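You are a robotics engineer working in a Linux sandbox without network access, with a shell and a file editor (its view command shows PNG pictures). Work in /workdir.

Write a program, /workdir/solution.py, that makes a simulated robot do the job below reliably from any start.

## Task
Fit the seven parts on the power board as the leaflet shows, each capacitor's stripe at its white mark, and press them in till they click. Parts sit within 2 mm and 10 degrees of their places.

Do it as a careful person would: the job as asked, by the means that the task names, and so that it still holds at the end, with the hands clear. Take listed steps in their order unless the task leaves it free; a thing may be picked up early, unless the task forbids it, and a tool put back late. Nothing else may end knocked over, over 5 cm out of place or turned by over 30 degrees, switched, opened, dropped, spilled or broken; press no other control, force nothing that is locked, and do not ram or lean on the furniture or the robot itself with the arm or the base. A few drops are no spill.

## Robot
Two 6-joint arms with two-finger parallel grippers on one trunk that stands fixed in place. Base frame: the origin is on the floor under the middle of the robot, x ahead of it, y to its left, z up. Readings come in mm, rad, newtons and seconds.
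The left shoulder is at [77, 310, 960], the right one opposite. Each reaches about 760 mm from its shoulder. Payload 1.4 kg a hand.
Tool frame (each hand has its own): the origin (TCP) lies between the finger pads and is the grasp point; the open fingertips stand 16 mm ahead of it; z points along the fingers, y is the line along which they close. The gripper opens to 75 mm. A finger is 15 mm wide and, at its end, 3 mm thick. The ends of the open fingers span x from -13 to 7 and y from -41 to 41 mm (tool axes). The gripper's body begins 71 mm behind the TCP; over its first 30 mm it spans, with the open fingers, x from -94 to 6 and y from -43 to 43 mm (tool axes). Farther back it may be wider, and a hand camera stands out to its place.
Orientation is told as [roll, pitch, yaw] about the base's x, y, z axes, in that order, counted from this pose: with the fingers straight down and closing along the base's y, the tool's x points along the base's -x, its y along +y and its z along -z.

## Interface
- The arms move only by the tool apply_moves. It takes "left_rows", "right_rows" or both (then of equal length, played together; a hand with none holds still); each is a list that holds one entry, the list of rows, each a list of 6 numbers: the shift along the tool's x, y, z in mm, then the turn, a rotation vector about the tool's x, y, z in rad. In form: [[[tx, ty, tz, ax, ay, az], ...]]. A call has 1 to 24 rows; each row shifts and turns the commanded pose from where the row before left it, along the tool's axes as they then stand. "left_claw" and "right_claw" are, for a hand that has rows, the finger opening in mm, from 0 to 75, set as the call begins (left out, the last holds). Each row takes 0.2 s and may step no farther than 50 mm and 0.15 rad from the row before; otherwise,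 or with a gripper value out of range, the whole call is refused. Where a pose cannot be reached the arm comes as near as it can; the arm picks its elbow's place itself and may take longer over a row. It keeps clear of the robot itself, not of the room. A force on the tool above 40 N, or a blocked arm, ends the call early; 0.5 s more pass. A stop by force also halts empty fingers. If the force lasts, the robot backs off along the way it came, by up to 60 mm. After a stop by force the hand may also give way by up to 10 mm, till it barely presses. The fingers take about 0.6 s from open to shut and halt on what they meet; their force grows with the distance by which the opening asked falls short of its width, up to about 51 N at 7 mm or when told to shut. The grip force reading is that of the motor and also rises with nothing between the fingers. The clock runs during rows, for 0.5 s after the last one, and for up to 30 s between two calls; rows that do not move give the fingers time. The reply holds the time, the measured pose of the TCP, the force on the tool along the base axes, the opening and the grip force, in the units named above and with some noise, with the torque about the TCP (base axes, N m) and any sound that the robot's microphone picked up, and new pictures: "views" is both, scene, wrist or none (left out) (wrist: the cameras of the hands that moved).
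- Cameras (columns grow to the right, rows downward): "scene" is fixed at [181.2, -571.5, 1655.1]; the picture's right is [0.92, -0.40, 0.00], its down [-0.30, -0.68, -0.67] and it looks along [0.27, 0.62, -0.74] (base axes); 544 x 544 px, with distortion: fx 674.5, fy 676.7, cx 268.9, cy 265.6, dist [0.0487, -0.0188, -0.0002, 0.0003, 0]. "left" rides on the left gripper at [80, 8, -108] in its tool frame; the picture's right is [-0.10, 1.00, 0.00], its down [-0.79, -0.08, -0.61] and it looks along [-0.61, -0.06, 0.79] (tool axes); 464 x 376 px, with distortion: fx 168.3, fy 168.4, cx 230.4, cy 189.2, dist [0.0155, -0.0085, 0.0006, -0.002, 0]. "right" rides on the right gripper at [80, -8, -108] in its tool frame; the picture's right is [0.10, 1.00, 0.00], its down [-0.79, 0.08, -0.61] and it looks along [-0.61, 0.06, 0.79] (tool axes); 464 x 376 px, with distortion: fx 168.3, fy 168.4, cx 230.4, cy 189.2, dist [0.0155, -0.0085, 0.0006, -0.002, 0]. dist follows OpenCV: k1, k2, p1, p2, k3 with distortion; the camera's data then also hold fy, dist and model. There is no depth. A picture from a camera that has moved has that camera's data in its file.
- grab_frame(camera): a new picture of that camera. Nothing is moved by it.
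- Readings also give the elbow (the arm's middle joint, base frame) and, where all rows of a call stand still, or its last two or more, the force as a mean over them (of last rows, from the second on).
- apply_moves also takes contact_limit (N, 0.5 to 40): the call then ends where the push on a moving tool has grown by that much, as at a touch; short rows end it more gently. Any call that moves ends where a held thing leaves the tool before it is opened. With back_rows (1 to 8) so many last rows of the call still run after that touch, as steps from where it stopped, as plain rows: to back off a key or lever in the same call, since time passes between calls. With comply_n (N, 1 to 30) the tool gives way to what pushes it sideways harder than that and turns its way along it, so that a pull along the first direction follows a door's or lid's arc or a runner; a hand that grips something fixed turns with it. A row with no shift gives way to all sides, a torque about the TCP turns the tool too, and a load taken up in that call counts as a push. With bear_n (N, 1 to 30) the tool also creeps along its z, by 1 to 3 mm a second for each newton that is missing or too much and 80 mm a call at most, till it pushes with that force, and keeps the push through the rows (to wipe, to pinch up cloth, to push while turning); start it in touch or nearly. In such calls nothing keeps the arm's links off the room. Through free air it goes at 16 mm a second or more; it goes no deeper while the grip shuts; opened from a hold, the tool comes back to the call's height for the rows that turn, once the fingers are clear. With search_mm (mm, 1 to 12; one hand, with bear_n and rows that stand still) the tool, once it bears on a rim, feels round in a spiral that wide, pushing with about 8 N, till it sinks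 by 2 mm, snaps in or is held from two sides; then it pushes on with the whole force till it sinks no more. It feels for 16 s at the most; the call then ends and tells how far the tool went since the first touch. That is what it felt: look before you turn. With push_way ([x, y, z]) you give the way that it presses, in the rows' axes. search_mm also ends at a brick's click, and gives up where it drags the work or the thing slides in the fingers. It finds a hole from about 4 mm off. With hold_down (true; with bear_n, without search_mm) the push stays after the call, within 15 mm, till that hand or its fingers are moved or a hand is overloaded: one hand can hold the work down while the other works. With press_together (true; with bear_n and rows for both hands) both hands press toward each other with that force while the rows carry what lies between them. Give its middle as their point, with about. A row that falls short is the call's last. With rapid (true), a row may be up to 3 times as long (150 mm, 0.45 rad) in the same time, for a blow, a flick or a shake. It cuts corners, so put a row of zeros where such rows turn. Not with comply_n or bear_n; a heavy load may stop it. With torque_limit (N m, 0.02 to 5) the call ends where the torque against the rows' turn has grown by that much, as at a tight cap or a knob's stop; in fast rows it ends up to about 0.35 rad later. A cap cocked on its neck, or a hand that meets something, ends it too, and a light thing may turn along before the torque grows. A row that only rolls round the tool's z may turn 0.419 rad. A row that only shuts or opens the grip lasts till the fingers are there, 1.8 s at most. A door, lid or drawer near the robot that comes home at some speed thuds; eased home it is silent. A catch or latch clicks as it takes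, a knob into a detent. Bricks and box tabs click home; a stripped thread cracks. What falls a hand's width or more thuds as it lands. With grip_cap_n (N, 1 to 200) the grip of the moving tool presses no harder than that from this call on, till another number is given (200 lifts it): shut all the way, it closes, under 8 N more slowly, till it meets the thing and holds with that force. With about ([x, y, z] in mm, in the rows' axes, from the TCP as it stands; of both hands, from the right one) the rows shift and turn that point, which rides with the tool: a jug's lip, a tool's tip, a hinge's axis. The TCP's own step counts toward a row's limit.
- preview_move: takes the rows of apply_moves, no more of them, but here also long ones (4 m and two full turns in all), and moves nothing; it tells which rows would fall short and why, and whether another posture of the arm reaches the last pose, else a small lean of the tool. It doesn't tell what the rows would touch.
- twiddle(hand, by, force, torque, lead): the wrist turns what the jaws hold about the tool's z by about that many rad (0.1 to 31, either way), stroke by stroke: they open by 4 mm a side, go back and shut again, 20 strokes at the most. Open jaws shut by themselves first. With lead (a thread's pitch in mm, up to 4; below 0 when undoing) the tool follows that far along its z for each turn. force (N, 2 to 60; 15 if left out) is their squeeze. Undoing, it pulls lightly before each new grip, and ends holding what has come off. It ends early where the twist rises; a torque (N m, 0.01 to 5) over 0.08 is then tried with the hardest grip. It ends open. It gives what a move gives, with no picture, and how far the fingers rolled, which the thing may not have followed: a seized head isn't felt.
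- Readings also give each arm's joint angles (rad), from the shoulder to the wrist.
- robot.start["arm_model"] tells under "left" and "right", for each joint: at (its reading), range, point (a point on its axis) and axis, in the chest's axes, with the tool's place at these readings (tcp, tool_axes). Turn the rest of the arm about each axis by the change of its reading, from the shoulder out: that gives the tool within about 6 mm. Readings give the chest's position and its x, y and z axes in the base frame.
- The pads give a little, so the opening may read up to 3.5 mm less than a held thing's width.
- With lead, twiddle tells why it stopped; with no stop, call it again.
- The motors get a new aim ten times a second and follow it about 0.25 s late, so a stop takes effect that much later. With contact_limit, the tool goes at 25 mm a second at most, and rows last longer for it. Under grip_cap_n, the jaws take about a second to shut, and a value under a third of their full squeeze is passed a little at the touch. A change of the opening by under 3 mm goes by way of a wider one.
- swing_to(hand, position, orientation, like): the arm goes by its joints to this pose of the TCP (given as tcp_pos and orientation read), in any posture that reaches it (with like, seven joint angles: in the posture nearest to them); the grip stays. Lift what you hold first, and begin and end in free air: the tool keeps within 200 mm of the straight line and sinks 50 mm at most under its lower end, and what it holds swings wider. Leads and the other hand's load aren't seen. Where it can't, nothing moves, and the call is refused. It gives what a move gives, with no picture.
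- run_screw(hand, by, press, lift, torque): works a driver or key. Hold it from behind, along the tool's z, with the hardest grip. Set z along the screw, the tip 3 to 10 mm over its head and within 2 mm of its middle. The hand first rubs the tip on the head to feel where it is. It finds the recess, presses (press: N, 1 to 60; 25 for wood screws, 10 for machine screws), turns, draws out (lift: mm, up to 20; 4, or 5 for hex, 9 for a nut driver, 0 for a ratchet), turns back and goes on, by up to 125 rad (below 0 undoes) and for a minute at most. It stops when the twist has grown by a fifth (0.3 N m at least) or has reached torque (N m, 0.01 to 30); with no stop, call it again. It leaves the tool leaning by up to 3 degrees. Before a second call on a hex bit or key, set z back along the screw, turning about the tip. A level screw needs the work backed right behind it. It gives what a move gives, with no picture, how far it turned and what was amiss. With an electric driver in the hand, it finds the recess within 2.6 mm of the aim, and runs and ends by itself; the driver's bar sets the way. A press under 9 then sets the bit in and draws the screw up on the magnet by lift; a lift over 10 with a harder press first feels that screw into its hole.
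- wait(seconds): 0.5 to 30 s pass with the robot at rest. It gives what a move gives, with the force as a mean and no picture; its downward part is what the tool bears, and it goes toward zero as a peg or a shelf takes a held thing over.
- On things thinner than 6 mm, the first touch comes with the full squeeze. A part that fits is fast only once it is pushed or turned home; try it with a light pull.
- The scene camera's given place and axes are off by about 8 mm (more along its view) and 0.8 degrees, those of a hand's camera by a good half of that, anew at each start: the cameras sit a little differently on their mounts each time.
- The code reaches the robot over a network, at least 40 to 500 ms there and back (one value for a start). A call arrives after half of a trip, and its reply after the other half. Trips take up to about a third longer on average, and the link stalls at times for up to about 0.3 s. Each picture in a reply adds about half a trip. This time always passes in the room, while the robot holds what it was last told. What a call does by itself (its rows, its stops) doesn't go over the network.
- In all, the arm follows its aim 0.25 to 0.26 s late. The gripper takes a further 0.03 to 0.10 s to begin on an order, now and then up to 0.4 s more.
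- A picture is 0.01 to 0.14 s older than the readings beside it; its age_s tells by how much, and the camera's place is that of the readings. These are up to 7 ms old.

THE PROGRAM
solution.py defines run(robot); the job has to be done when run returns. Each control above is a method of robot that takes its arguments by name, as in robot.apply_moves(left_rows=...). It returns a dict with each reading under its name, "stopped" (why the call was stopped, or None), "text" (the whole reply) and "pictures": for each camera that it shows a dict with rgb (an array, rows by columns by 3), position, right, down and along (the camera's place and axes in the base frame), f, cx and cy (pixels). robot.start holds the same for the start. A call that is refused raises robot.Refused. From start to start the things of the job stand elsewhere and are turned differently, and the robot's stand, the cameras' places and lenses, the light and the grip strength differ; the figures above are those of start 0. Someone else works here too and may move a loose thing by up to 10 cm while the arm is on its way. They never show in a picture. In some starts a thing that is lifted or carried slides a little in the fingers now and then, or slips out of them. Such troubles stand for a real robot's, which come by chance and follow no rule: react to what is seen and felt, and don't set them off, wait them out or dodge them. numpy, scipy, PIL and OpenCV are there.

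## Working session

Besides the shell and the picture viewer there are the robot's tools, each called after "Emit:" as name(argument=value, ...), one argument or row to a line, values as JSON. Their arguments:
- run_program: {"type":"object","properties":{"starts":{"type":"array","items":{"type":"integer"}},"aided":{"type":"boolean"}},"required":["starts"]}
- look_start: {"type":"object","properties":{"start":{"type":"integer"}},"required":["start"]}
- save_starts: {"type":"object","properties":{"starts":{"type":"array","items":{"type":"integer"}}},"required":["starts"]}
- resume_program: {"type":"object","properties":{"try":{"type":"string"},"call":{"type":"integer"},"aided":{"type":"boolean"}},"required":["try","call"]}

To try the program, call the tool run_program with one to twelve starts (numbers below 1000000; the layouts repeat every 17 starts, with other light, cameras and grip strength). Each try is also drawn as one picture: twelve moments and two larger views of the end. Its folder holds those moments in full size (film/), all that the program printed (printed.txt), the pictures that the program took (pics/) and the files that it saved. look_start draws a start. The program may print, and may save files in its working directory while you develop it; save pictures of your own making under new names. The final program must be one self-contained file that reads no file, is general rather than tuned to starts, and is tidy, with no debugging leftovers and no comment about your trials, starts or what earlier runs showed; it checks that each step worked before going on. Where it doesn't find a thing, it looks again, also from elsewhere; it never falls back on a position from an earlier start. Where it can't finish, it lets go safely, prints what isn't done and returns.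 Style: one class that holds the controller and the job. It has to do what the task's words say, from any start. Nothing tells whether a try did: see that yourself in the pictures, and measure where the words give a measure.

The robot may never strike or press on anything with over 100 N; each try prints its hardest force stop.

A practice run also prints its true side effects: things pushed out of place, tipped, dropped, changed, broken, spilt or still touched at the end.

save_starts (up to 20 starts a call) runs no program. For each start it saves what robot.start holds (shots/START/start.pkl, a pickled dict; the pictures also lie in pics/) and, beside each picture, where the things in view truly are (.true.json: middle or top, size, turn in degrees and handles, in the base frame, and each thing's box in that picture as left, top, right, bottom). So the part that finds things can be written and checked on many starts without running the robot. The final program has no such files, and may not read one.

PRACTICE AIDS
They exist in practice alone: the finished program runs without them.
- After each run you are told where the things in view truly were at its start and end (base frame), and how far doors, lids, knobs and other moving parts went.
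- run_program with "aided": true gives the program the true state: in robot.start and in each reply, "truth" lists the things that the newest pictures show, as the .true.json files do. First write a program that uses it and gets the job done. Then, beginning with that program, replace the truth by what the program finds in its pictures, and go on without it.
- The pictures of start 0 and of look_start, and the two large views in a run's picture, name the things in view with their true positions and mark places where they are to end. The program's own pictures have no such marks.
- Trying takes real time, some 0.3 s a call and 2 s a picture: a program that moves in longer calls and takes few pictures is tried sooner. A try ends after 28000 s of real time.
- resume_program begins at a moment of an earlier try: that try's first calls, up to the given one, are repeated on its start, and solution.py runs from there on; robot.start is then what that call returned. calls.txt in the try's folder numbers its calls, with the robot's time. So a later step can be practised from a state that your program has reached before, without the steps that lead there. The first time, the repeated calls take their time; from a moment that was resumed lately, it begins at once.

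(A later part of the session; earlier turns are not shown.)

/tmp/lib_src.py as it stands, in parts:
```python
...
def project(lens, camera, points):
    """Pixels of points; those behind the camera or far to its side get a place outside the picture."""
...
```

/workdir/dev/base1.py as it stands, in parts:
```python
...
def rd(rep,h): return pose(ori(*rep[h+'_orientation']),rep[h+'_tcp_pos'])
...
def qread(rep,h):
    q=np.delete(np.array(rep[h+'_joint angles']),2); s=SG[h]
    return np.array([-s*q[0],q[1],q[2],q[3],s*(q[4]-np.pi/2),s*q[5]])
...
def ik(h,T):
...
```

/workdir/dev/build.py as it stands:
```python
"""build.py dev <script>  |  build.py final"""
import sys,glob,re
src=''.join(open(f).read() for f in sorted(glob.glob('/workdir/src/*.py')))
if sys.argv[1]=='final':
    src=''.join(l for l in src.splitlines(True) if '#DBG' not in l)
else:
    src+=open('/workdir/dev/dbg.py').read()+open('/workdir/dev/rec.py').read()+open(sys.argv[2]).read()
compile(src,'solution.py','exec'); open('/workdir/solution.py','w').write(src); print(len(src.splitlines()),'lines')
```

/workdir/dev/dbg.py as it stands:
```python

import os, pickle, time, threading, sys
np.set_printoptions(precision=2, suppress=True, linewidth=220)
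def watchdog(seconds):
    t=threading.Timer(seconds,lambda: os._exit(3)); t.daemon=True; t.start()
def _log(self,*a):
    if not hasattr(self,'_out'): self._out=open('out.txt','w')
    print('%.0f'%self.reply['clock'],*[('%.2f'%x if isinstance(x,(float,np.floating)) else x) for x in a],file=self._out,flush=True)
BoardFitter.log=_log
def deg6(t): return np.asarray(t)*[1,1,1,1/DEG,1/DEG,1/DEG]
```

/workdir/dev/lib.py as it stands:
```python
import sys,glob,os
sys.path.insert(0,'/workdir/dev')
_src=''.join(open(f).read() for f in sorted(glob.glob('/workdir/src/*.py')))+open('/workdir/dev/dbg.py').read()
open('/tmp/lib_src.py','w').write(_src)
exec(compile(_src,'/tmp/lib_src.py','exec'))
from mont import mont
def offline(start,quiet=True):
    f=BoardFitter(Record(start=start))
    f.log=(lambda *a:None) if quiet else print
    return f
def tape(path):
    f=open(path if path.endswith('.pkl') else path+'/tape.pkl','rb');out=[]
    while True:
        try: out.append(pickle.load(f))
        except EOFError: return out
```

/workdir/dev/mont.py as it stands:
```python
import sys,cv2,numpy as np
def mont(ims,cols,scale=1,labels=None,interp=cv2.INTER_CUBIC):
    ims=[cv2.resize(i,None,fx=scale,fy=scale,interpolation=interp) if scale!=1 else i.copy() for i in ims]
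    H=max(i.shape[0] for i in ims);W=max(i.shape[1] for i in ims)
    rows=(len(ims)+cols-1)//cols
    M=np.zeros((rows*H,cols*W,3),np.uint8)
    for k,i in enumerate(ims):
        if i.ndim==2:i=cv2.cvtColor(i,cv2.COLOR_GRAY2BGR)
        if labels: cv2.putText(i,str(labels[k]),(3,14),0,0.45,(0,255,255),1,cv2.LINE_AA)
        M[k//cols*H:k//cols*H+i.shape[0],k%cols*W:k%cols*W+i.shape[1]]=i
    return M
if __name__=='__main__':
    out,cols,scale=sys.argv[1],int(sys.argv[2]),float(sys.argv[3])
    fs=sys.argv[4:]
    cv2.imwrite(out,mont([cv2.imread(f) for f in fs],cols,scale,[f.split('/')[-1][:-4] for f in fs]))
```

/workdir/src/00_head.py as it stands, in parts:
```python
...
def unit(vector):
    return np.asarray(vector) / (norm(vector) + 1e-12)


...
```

View /workdir/runs/009_start59/film.png

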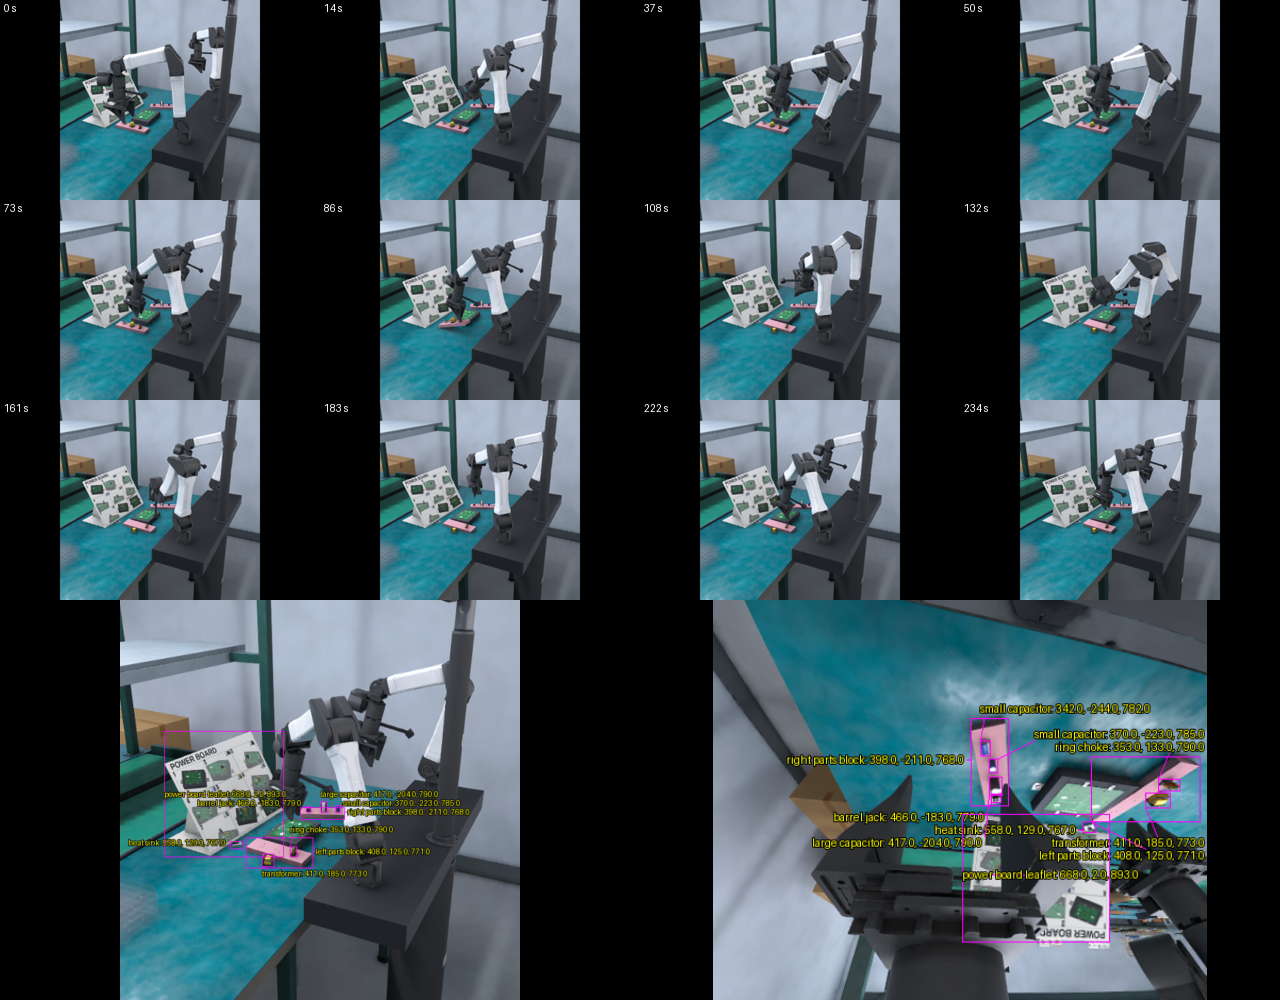

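```bash
cd /workdir/dev; cat > t16.py <<'E'
from lib import *
ims=[];lab=[]
for st in (59,25,4):
  for n,name,k,tag,r in tape(f'../runs/009_start{st}'):
    if tag in('pre','grip','lift') and r.get('pictures'):
        for h,p in r['pictures'].items(): ims.append(p['rgb'][90:240,150:310,::-1]);lab.append(f'{st} {n} {tag}')
cv2.imwrite('/tmp/m.png',mont(ims,4,2.8,lab))
E
timeout 100 python3 t16.py; grep -e ' go ' -e grip ../runs/009_start{8,25,42,76,4}/out.txt | awk -F: '{if($1!=p){n=0;p=$1};if(++n>3&&n<10)print $2}' | cut -c1-150
```

```text
74 go  left [436.99 153.   806.97] err [-0.52  0.39 -1.19] [-0.02  0.16  0.05] F [ 1.5 -0.3 -0.9] 45.30  
76 grip 29.00 57.80 [ 0.9 -1.3 -0.1]
77 go  left [436.99 153.   809.97] err [-0.41 -1.55 -2.56] [-0.53  0.24 -0.04] F [ 0.4 -0.6 -0.7] 29.00  
78 go  left [436.99 153.   814.97] err [-1.9  -0.96 -2.29] [-0.36  0.63  0.  ] F [-1.5  0.3 -0.1] 29.00  
80 go  left [436.99 153.   821.97] err [-2.82 -0.38 -2.51] [-0.25  0.7  -0.02] F [-0.7 -0.3 -1.4] 29.00  
81 go  left [436.99 153.   866.97] err [-1.12 -1.23 -1.02] [-0.24  0.54  0.01] F [ 0.9 -0.3 -1.2] 29.00  
72 go  right [ 462.31 -184.57  793.97] err [ 0.09 -0.53  1.17] [-0.15  0.16 -0.21] F [1.  0.6 0.9] 45.30  
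74 grip 21.40 57.90 [ 1.2 -0.7  2.6]
76 go  right [ 462.31 -184.57  796.97] err [ 1.08 -0.17 -1.41] [-0.03 -0.16 -0.06] F [ 0.4 -0.2 -0.2] 21.40  
77 go  right [ 462.31 -184.57  801.97] err [-0.86 -0.5  -1.66] [-0.1   0.31 -0.04] F [-0.8 -0.1 -0.1] 21.40  
78 go  right [ 462.31 -184.57  808.97] err [-1.49 -0.68 -2.41] [-0.15  0.45 -0.03] F [-0.9 -0.7 -0.7] 21.40  
79 go  right [ 462.31 -184.57  853.97] err [-1.73 -0.46 -0.68] [-0.13  0.43  0.04] F [-1.1 -0.1 -1. ] 21.40  
67 go  right [ 366.31 -224.57  802.97] err [-1.36 -0.94 -0.05] [-0.19  0.26 -0.12] F [-0.6 -0.8  0. ] 44.90  
69 grip 11.40 57.50 [ 0.  -0.7  0.2]
70 go  right [ 366.31 -224.57  805.97] err [ 0.32 -0.63  0.03] [-0.19 -0.09 -0.04] F [ 1.3 -0.6 -1. ] 11.40  
71 go  right [ 366.31 -224.57  810.97] err [-1.16 -0.99 -0.46] [-0.23  0.02 -0.05] F [ 0.3 -0.5 -1.1] 11.40  
72 go  right [ 366.31 -224.57  817.97] err [-0.76 -0.84  0.15] [-0.24  0.03 -0.08] F [-1.  -0.1 -1.1] 11.40  
73 go  right [ 366.31 -224.57  862.97] err [-2.15 -0.87  0.48] [-0.3   0.22 -0.03] F [ 0.2  0.4 -0.3] 11.40  
68 go  right [ 412.31 -205.57  812.97] err [-2.29 -1.03 -0.63] [-0.15  0.29 -0.19] F [-0.7 -0.4 -1.6] 45.10  
70 grip 20.60 57.70 [0.2 0.4 0.2]
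71 go  right [ 412.31 -205.57  815.97] err [-0.89 -1.25 -1.87] [-0.32  0.17 -0.  ] F [-0.7  0.3 -0.7] 20.60  
72 go  right [ 412.31 -205.57  820.97] err [-0.75 -1.2  -2.4 ] [-0.34  0.21 -0.  ] F [ 0.3 -0.8 -0.9] 20.60  
73 go  right [ 412.31 -205.57  827.97] err [-1.71 -1.4  -1.36] [-0.31  0.13  0.02] F [-0.6 -0.7 -1.8] 20.60  
74 go  right [ 412.31 -205.57  872.97] err [-3.05 -1.22 -1.36] [-0.31  0.4   0.05] F [ 0.3 -0.9 -0.7] 20.60  
66 go  left [385.36 192.7  808.97] err [-2.44  0.67 -0.46] [0.13 0.62 0.03] F [-0.1 -0.2 -1.2] 45.20  
69 grip 22.70 54.60 [-0.5  0.8  0.9]
70 go  left [385.36 192.7  811.97] err [-1.35  0.24 -1.47] [0.02 0.27 0.01] F [ 1.1  0.1 -0.1] 22.70  
71 go  left [385.36 192.7  816.97] err [-2.5   0.63 -1.73] [ 0.02  0.3  -0.1 ] F [ 0.7  0.  -0.5] 22.70  
72 go  left [385.36 192.7  823.97] err [-1.28  0.2  -1.69] [-0.03  0.18 -0.01] F [-0.2 -0.5 -0.9] 22.70  
73 go  left [385.36 192.7  868.97] err [-1.65  0.02 -1.65] [ 0.12  0.52 -0.  ] F [ 0.5  0.5 -1.2] 22.70  
```

View /tmp/m.png

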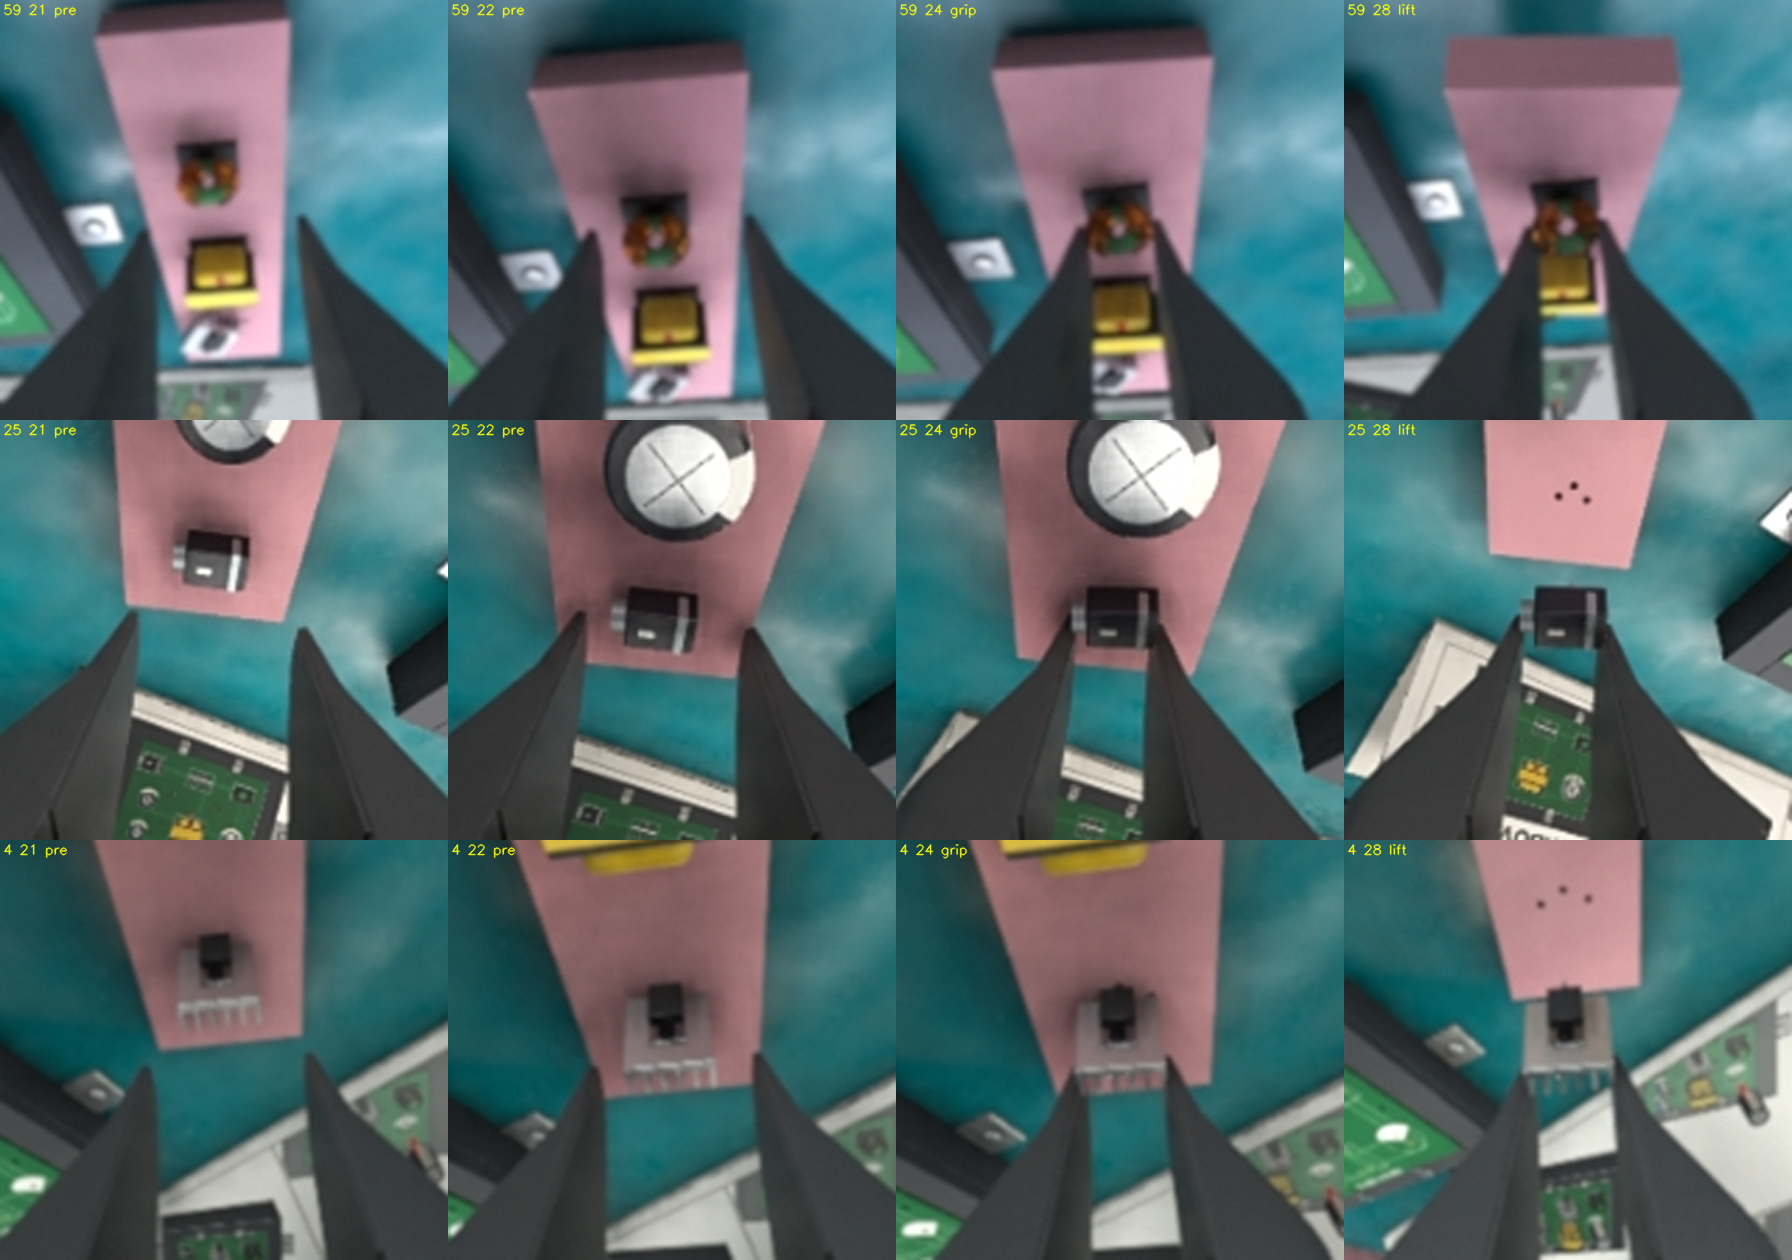

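```bash
cd /workdir/dev; cat > t17.py <<'E'
from lib import *
def virt(v,C,centre,half=24,s=9,up=(0,0,1)):
    """pinhole view toward centre, scale s px/mm at centre; C camera in part frame"""
    a=unit(np.array(centre)-C[:3,3]);up=np.array(up,float) if abs(a[2])<.93 else np.array([0,1.,0]);r=unit(np.cross(a,up));d=np.cross(a,r)
    A,B=np.meshgrid(np.arange(-half,half,1/s),np.arange(-half,half,1/s));X=np.array(centre)+A[...,None]*r+B[...,None]*d
    px=project(v.lens,C,X).reshape(*A.shape,2).astype(np.float32)
    return cv2.remap((255*(v.rgb[:,:,::-1]/255.)**.7).astype(np.uint8),px,None,cv2.INTER_CUBIC)
if __name__=='__main__':
  for k,group in enumerate((((8,25),(25,11)),((42,21),(76,31),(4,27)))):
    ims=[];lab=[]
    for st,H in group:
      for f in sorted(glob.glob(f'../runs/009_start{st}/show*.pkl')):
        vh,vo,Th,To,hold,eye=pickle.load(open(f,'rb'));C=inv(Th@hold)@To@eye[vo.hand]
        ims.append(virt(vo,C,(0,0,H/2-2),s=7));lab.append(f'{st} {f[-5]} {C[:3,3].round()}')
    cv2.imwrite(f'/tmp/m{k}.png',mont(ims,6,1,lab))
E
timeout 100 python3 t17.py
```

```text
(no output)
```

View /tmp/m0.png

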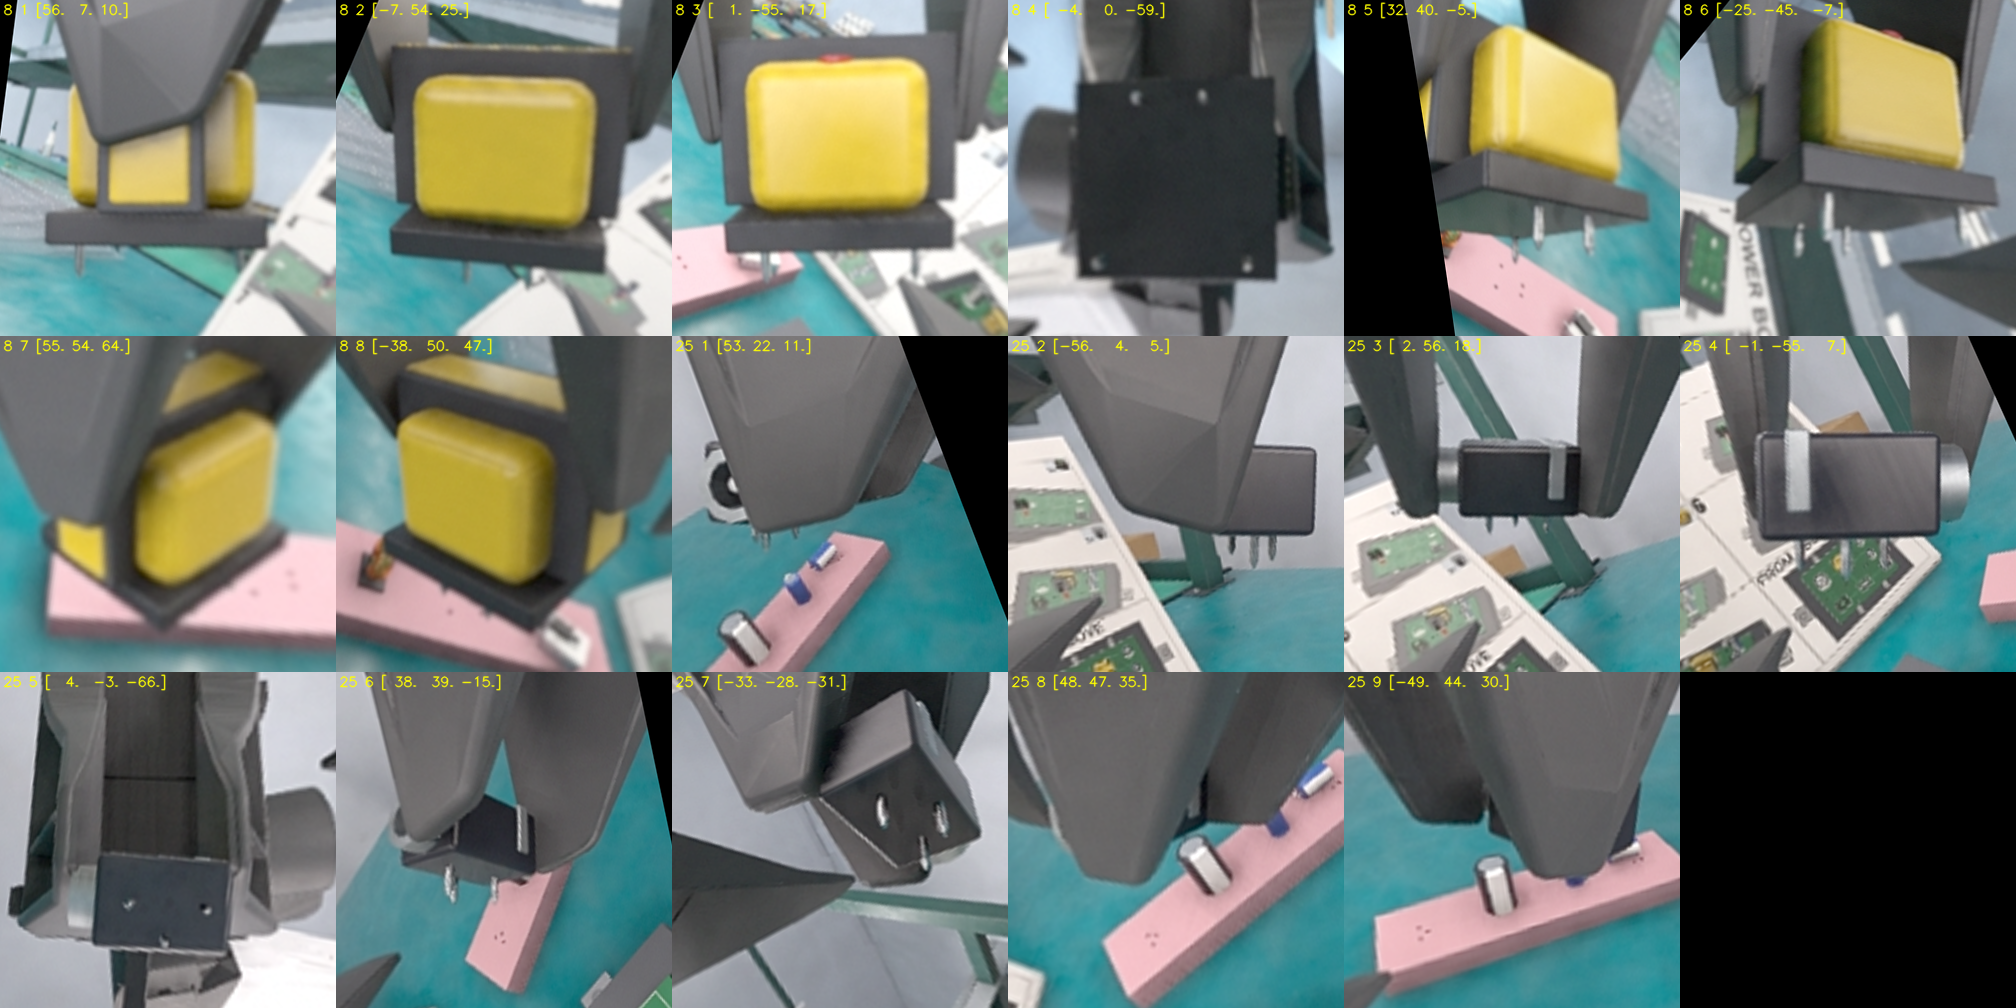

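View /tmp/m1.png

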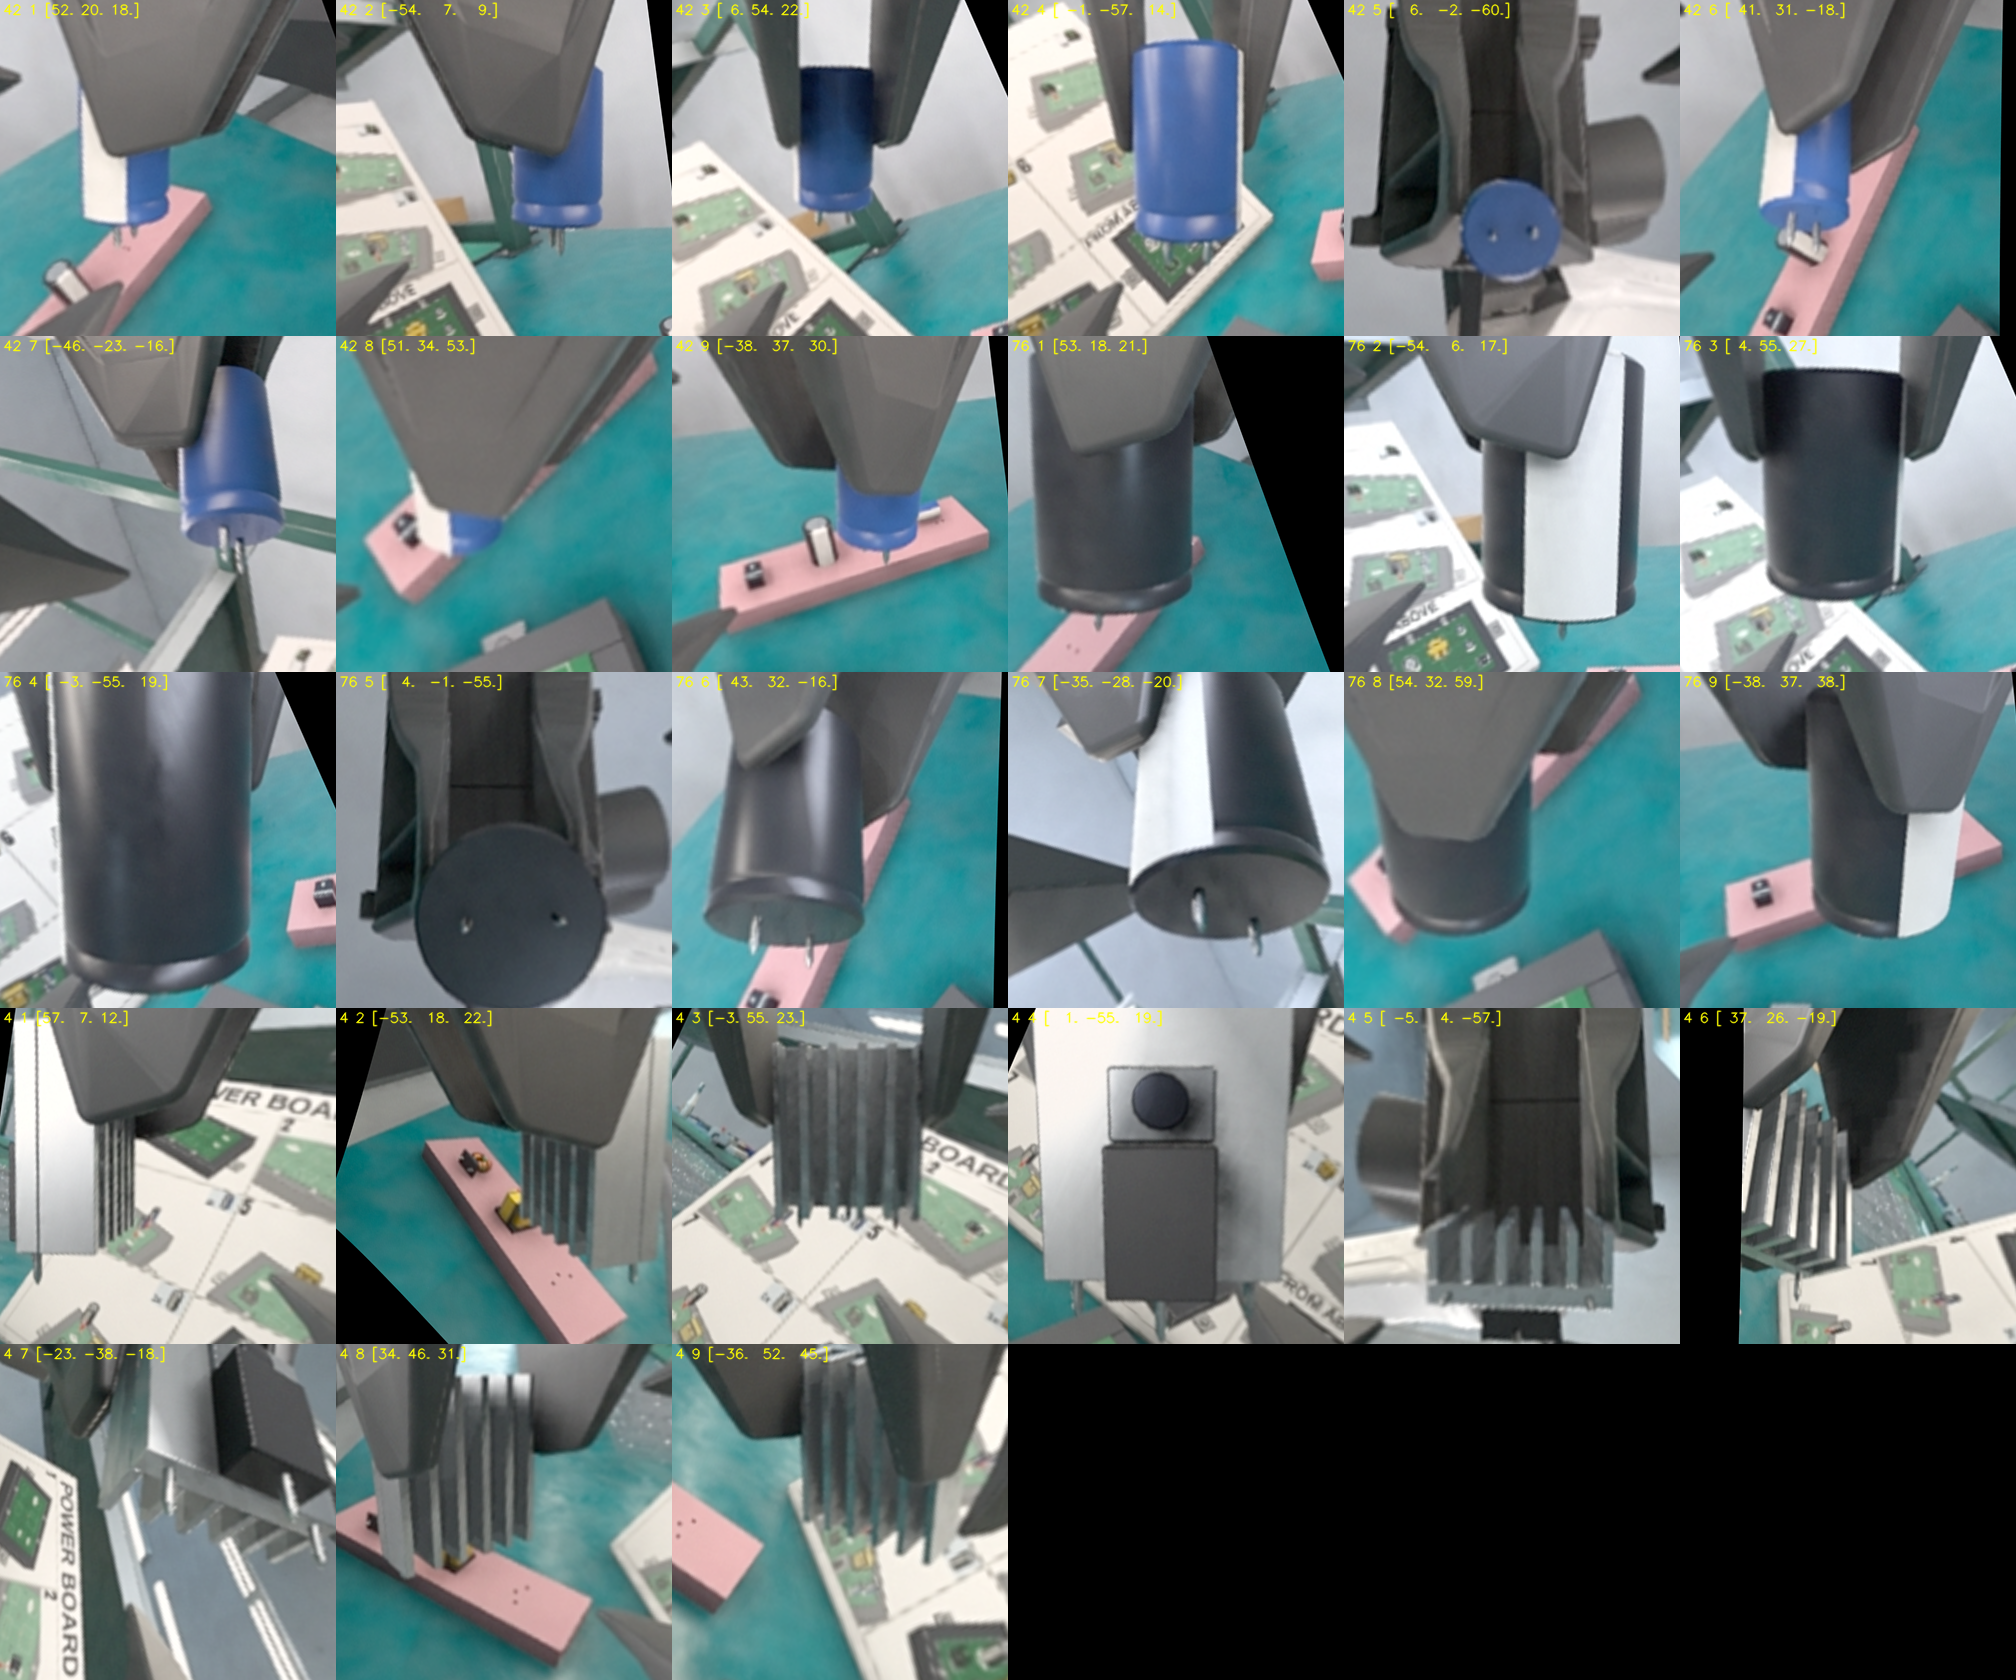

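```bash
cd /workdir
cd dev; cat > t18.py <<'E'
from base1 import *
for st in (16,84):
    rec=pickle.load(open(f'../runs/008_start{st}/rec.pkl','rb'))
    A=np.array([r[1] for r in rec])*1000;M=np.array([r[2]-r[0] for r in rec])*1000
    for j in range(6):
        k=np.nonzero(A[1:,j]==0)[0]+1;X=np.c_[np.delete(A[k],j,1),M[k-1,j],np.ones(len(k))]
        w=np.linalg.lstsq(X,M[k,j],rcond=None)[0];print(st,j,w,M[k,j].std(),(M[k,j]-X@w).std())
L=pickle.load(open('../runs/008_start84/log.pkl','rb'))
for r in L[20:44]:
    q=ik('right',rd(r,'right'));print((q-qread(r,'right'))*1000,(qread(r,'left')-qread(L[19],'left'))*1000,np.array(r['left_tcp_pos']),(ik('right',r['cmd']['right'])-q)*1000)
E
timeout 100 python3 t18.py
```

```text
16 0 [ 0.01  0.03  0.01  0.    0.01 -0.22  0.31] 1.610831909456306 1.525764801982959
16 1 [-0.01 -0.01  0.01 -0.02 -0.01  0.   -0.05] 1.063865475086252 1.0228907507281693
16 2 [-0.   -0.04 -0.03 -0.02 -0.01 -0.02 -0.36] 1.8381616509702292 1.6719064379996005
16 3 [-0.02  0.03  0.04 -0.01  0.03 -0.05  0.33] 2.2692106393339015 2.133814400355057
16 4 [ 0.04 -0.02 -0.01 -0.03 -0.01  0.05 -0.33] 1.063749498105162 0.8958561766610612
16 5 [ 0.04  0.01 -0.01 -0.02  0.01  0.07  0.02] 1.1222842384985212 1.0097846614293868
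84 0 [-0.02 -0.01 -0.03  0.01 -0.04  0.18 -0.02] 1.657037126484316 1.4412373918912194
84 1 [ 0.03  0.   -0.    0.   -0.01  0.04  0.03] 0.8021240912512384 0.6791936174628596
84 2 [ 0.01 -0.02  0.02  0.02  0.02  0.05  0.83] 1.9335078796126899 1.7993324979221863
84 3 [ 0.    0.02  0.07 -0.01 -0.01  0.24 -1.62] 2.648470996913912 2.2905149638202613
84 4 [-0.    0.01  0.01  0.02 -0.01  0.01 -0.37] 1.430607941439086 1.4088246600458996
84 5 [ 0.    0.01  0.01  0.01 -0.01  0.1   0.12] 1.1629001146865743 1.0717527520588337
[-0.26  0.6   0.14 -1.16  1.36 -0.15] [0. 0. 0. 0. 0. 0.] [301.2 301.1 950.7] [ -5.55 -14.82  -2.05  -1.05   7.36   0.47]
[ 0.99 -0.24  1.14 -1.32  0.67  1.57] [0. 0. 0. 0. 0. 0.] [301.1 301.1 950.7] [ 0.75 -1.15 -9.    0.16  0.69 -1.72]
[ 0.73 -0.36  0.03  1.91 -1.88 -0.96] [0. 0. 0. 0. 0. 0.] [301.1 301.1 950.7] [  0.26 -15.88  -0.89   0.76   0.55   5.53]
[ 1.25  0.69 -1.5   1.33 -0.86  0.41] [0. 0. 0. 0. 0. 0.] [301.1 301.1 950.7] [-2.52 -2.05 -2.47  2.58  3.98 -4.37]
[ 0.52  0.64 -0.74 -0.41 -0.27  1.07] [0. 0. 1. 0. 0. 0.] [301.  301.1 950.7] [ 0.73  1.05 -0.75 -2.26  1.4  -2.66]
[-0.36  0.41 -1.19  0.29 -1.44 -1.91] [0. 0. 1. 0. 0. 0.] [301.  301.1 950.6] [-6.11 -0.77  0.44 -0.7   1.18  4.98]
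[-0.14  1.42 -1.8  -0.12  0.15 -1.1 ] [0. 0. 1. 0. 0. 0.] [301.  301.1 950.6] [-4.23 10.99 -4.38  5.42  5.41  2.19]
[ 0.91  0.58 -0.2   2.06 -1.43  0.81] [0. 0. 1. 0. 0. 0.] [301.  301.  950.6] [-4.04 -1.17  0.39 -3.18  1.57 -1.91]
[ 0.66  2.23 -3.15  2.48  0.8   0.26] [0. 0. 1. 0. 0. 0.] [301.  301.  950.6] [ 5.25 15.35 -1.05  6.58 -0.23  7.55]
[ 1.36  1.12 -1.19  1.65 -2.38 -0.42] [0. 0. 1. 0. 0. 0.] [300.9 300.9 950.6] [-0.7   0.11  5.04 -3.17 -0.82  0.68]
[-1.24  1.08 -0.31  1.74  1.71  1.06] [0. 0. 1. 0. 0. 0.] [300.9 301.  950.6] [  0.6    0.04 -15.88  -0.1   -0.09  -4.48]
[-0.1   0.12  0.75 -0.29  0.47 -0.93] [0. 0. 1. 0. 0. 0.] [300.9 301.  950.6] [-1.14  0.95 -1.05  0.03 -0.76  4.99]
[-0.12 -1.53  3.41 -3.36 -0.55 -0.03] [0. 0. 1. 0. 0. 0.] [300.9 301.  950.6] [ 0.02  1.65 -2.66  2.07  1.02 -3.9 ]
[-0.24 -2.02  0.75 -1.26 -1.34 -1.1 ] [0. 0. 1. 0. 0. 0.] [300.9 301.  950.6] [ 4.11 15.49  9.66 -1.1  -1.21 -3.93]
[-0.22  0.15 -0.31  0.65 -1.72 -1.04] [ 0. -2.  1.  0.  0.  0.] [300.9 300.9 950.6] [  2.99 -14.17   2.07  -1.91   0.38   0.95]
[ 1.5  -0.3  -0.06  0.81 -1.44  0.2 ] [ 0. -2.  1.  0.  0.  0.] [300.8 300.9 950.6] [ 4.28  0.45 -1.26 -3.16  1.71 -1.25]
[ 0.1  -0.27 -1.2   0.96 -0.13 -0.31] [ 0. -2.  1.  0.  0.  0.] [300.8 300.8 950.6] [-4.6  -0.03 -4.86 -2.15  0.69  2.51]
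[ 0.89 -0.93 -0.52 -1.1   0.22  0.86] [ 0. -2.  1.  0.  0.  0.] [300.8 300.8 950.5] [-1.78  0.66  6.32  0.06  2.65 -1.17]
[-0.23  2.36 -4.16  1.23 -1.5  -0.06] [ 0. -2.  1. -2.  0.  0.] [300.8 300.8 950.5] [ 2.12 -1.29  3.65 -2.33  0.72 -1.08]
[-0.96  0.18 -3.07  0.23  0.92  0.49] [ 0. -2.  1. -2.  0.  0.] [300.8 300.8 950.5] [-0.27  0.18 -1.1   1.   -2.42 -5.55]
[ 0.08  1.71 -2.34 -0.01 -0.09  0.45] [-2. -2.  1. -2.  0.  0.] [300.8 300.7 950.5] [-0.04  0.48 -0.73  0.24 -0.99  0.04]
[-0.99 -0.82 -1.43 -0.33  0.21 -0.52] [ 0. -2.  1. -2.  0.  0.] [300.8 300.8 950.5] [ 1.07  0.53 -0.91  2.32 -5.3  -1.03]
[-1.01 -0.32  0.77  0.98  1.28 -0.51] [-2. -2.  1. -2.  0.  0.] [300.7 300.7 950.5] [ 0.02 -0.5  10.8  -6.31 -1.07 -0.01]
[ 0.3  -0.87  2.4  -0.12 -2.22 -0.78] [-2. -2.  1. -2.  0.  0.] [300.7 300.7 950.5] [-4.32  7.56 -1.62  1.1   4.5   2.27]
```

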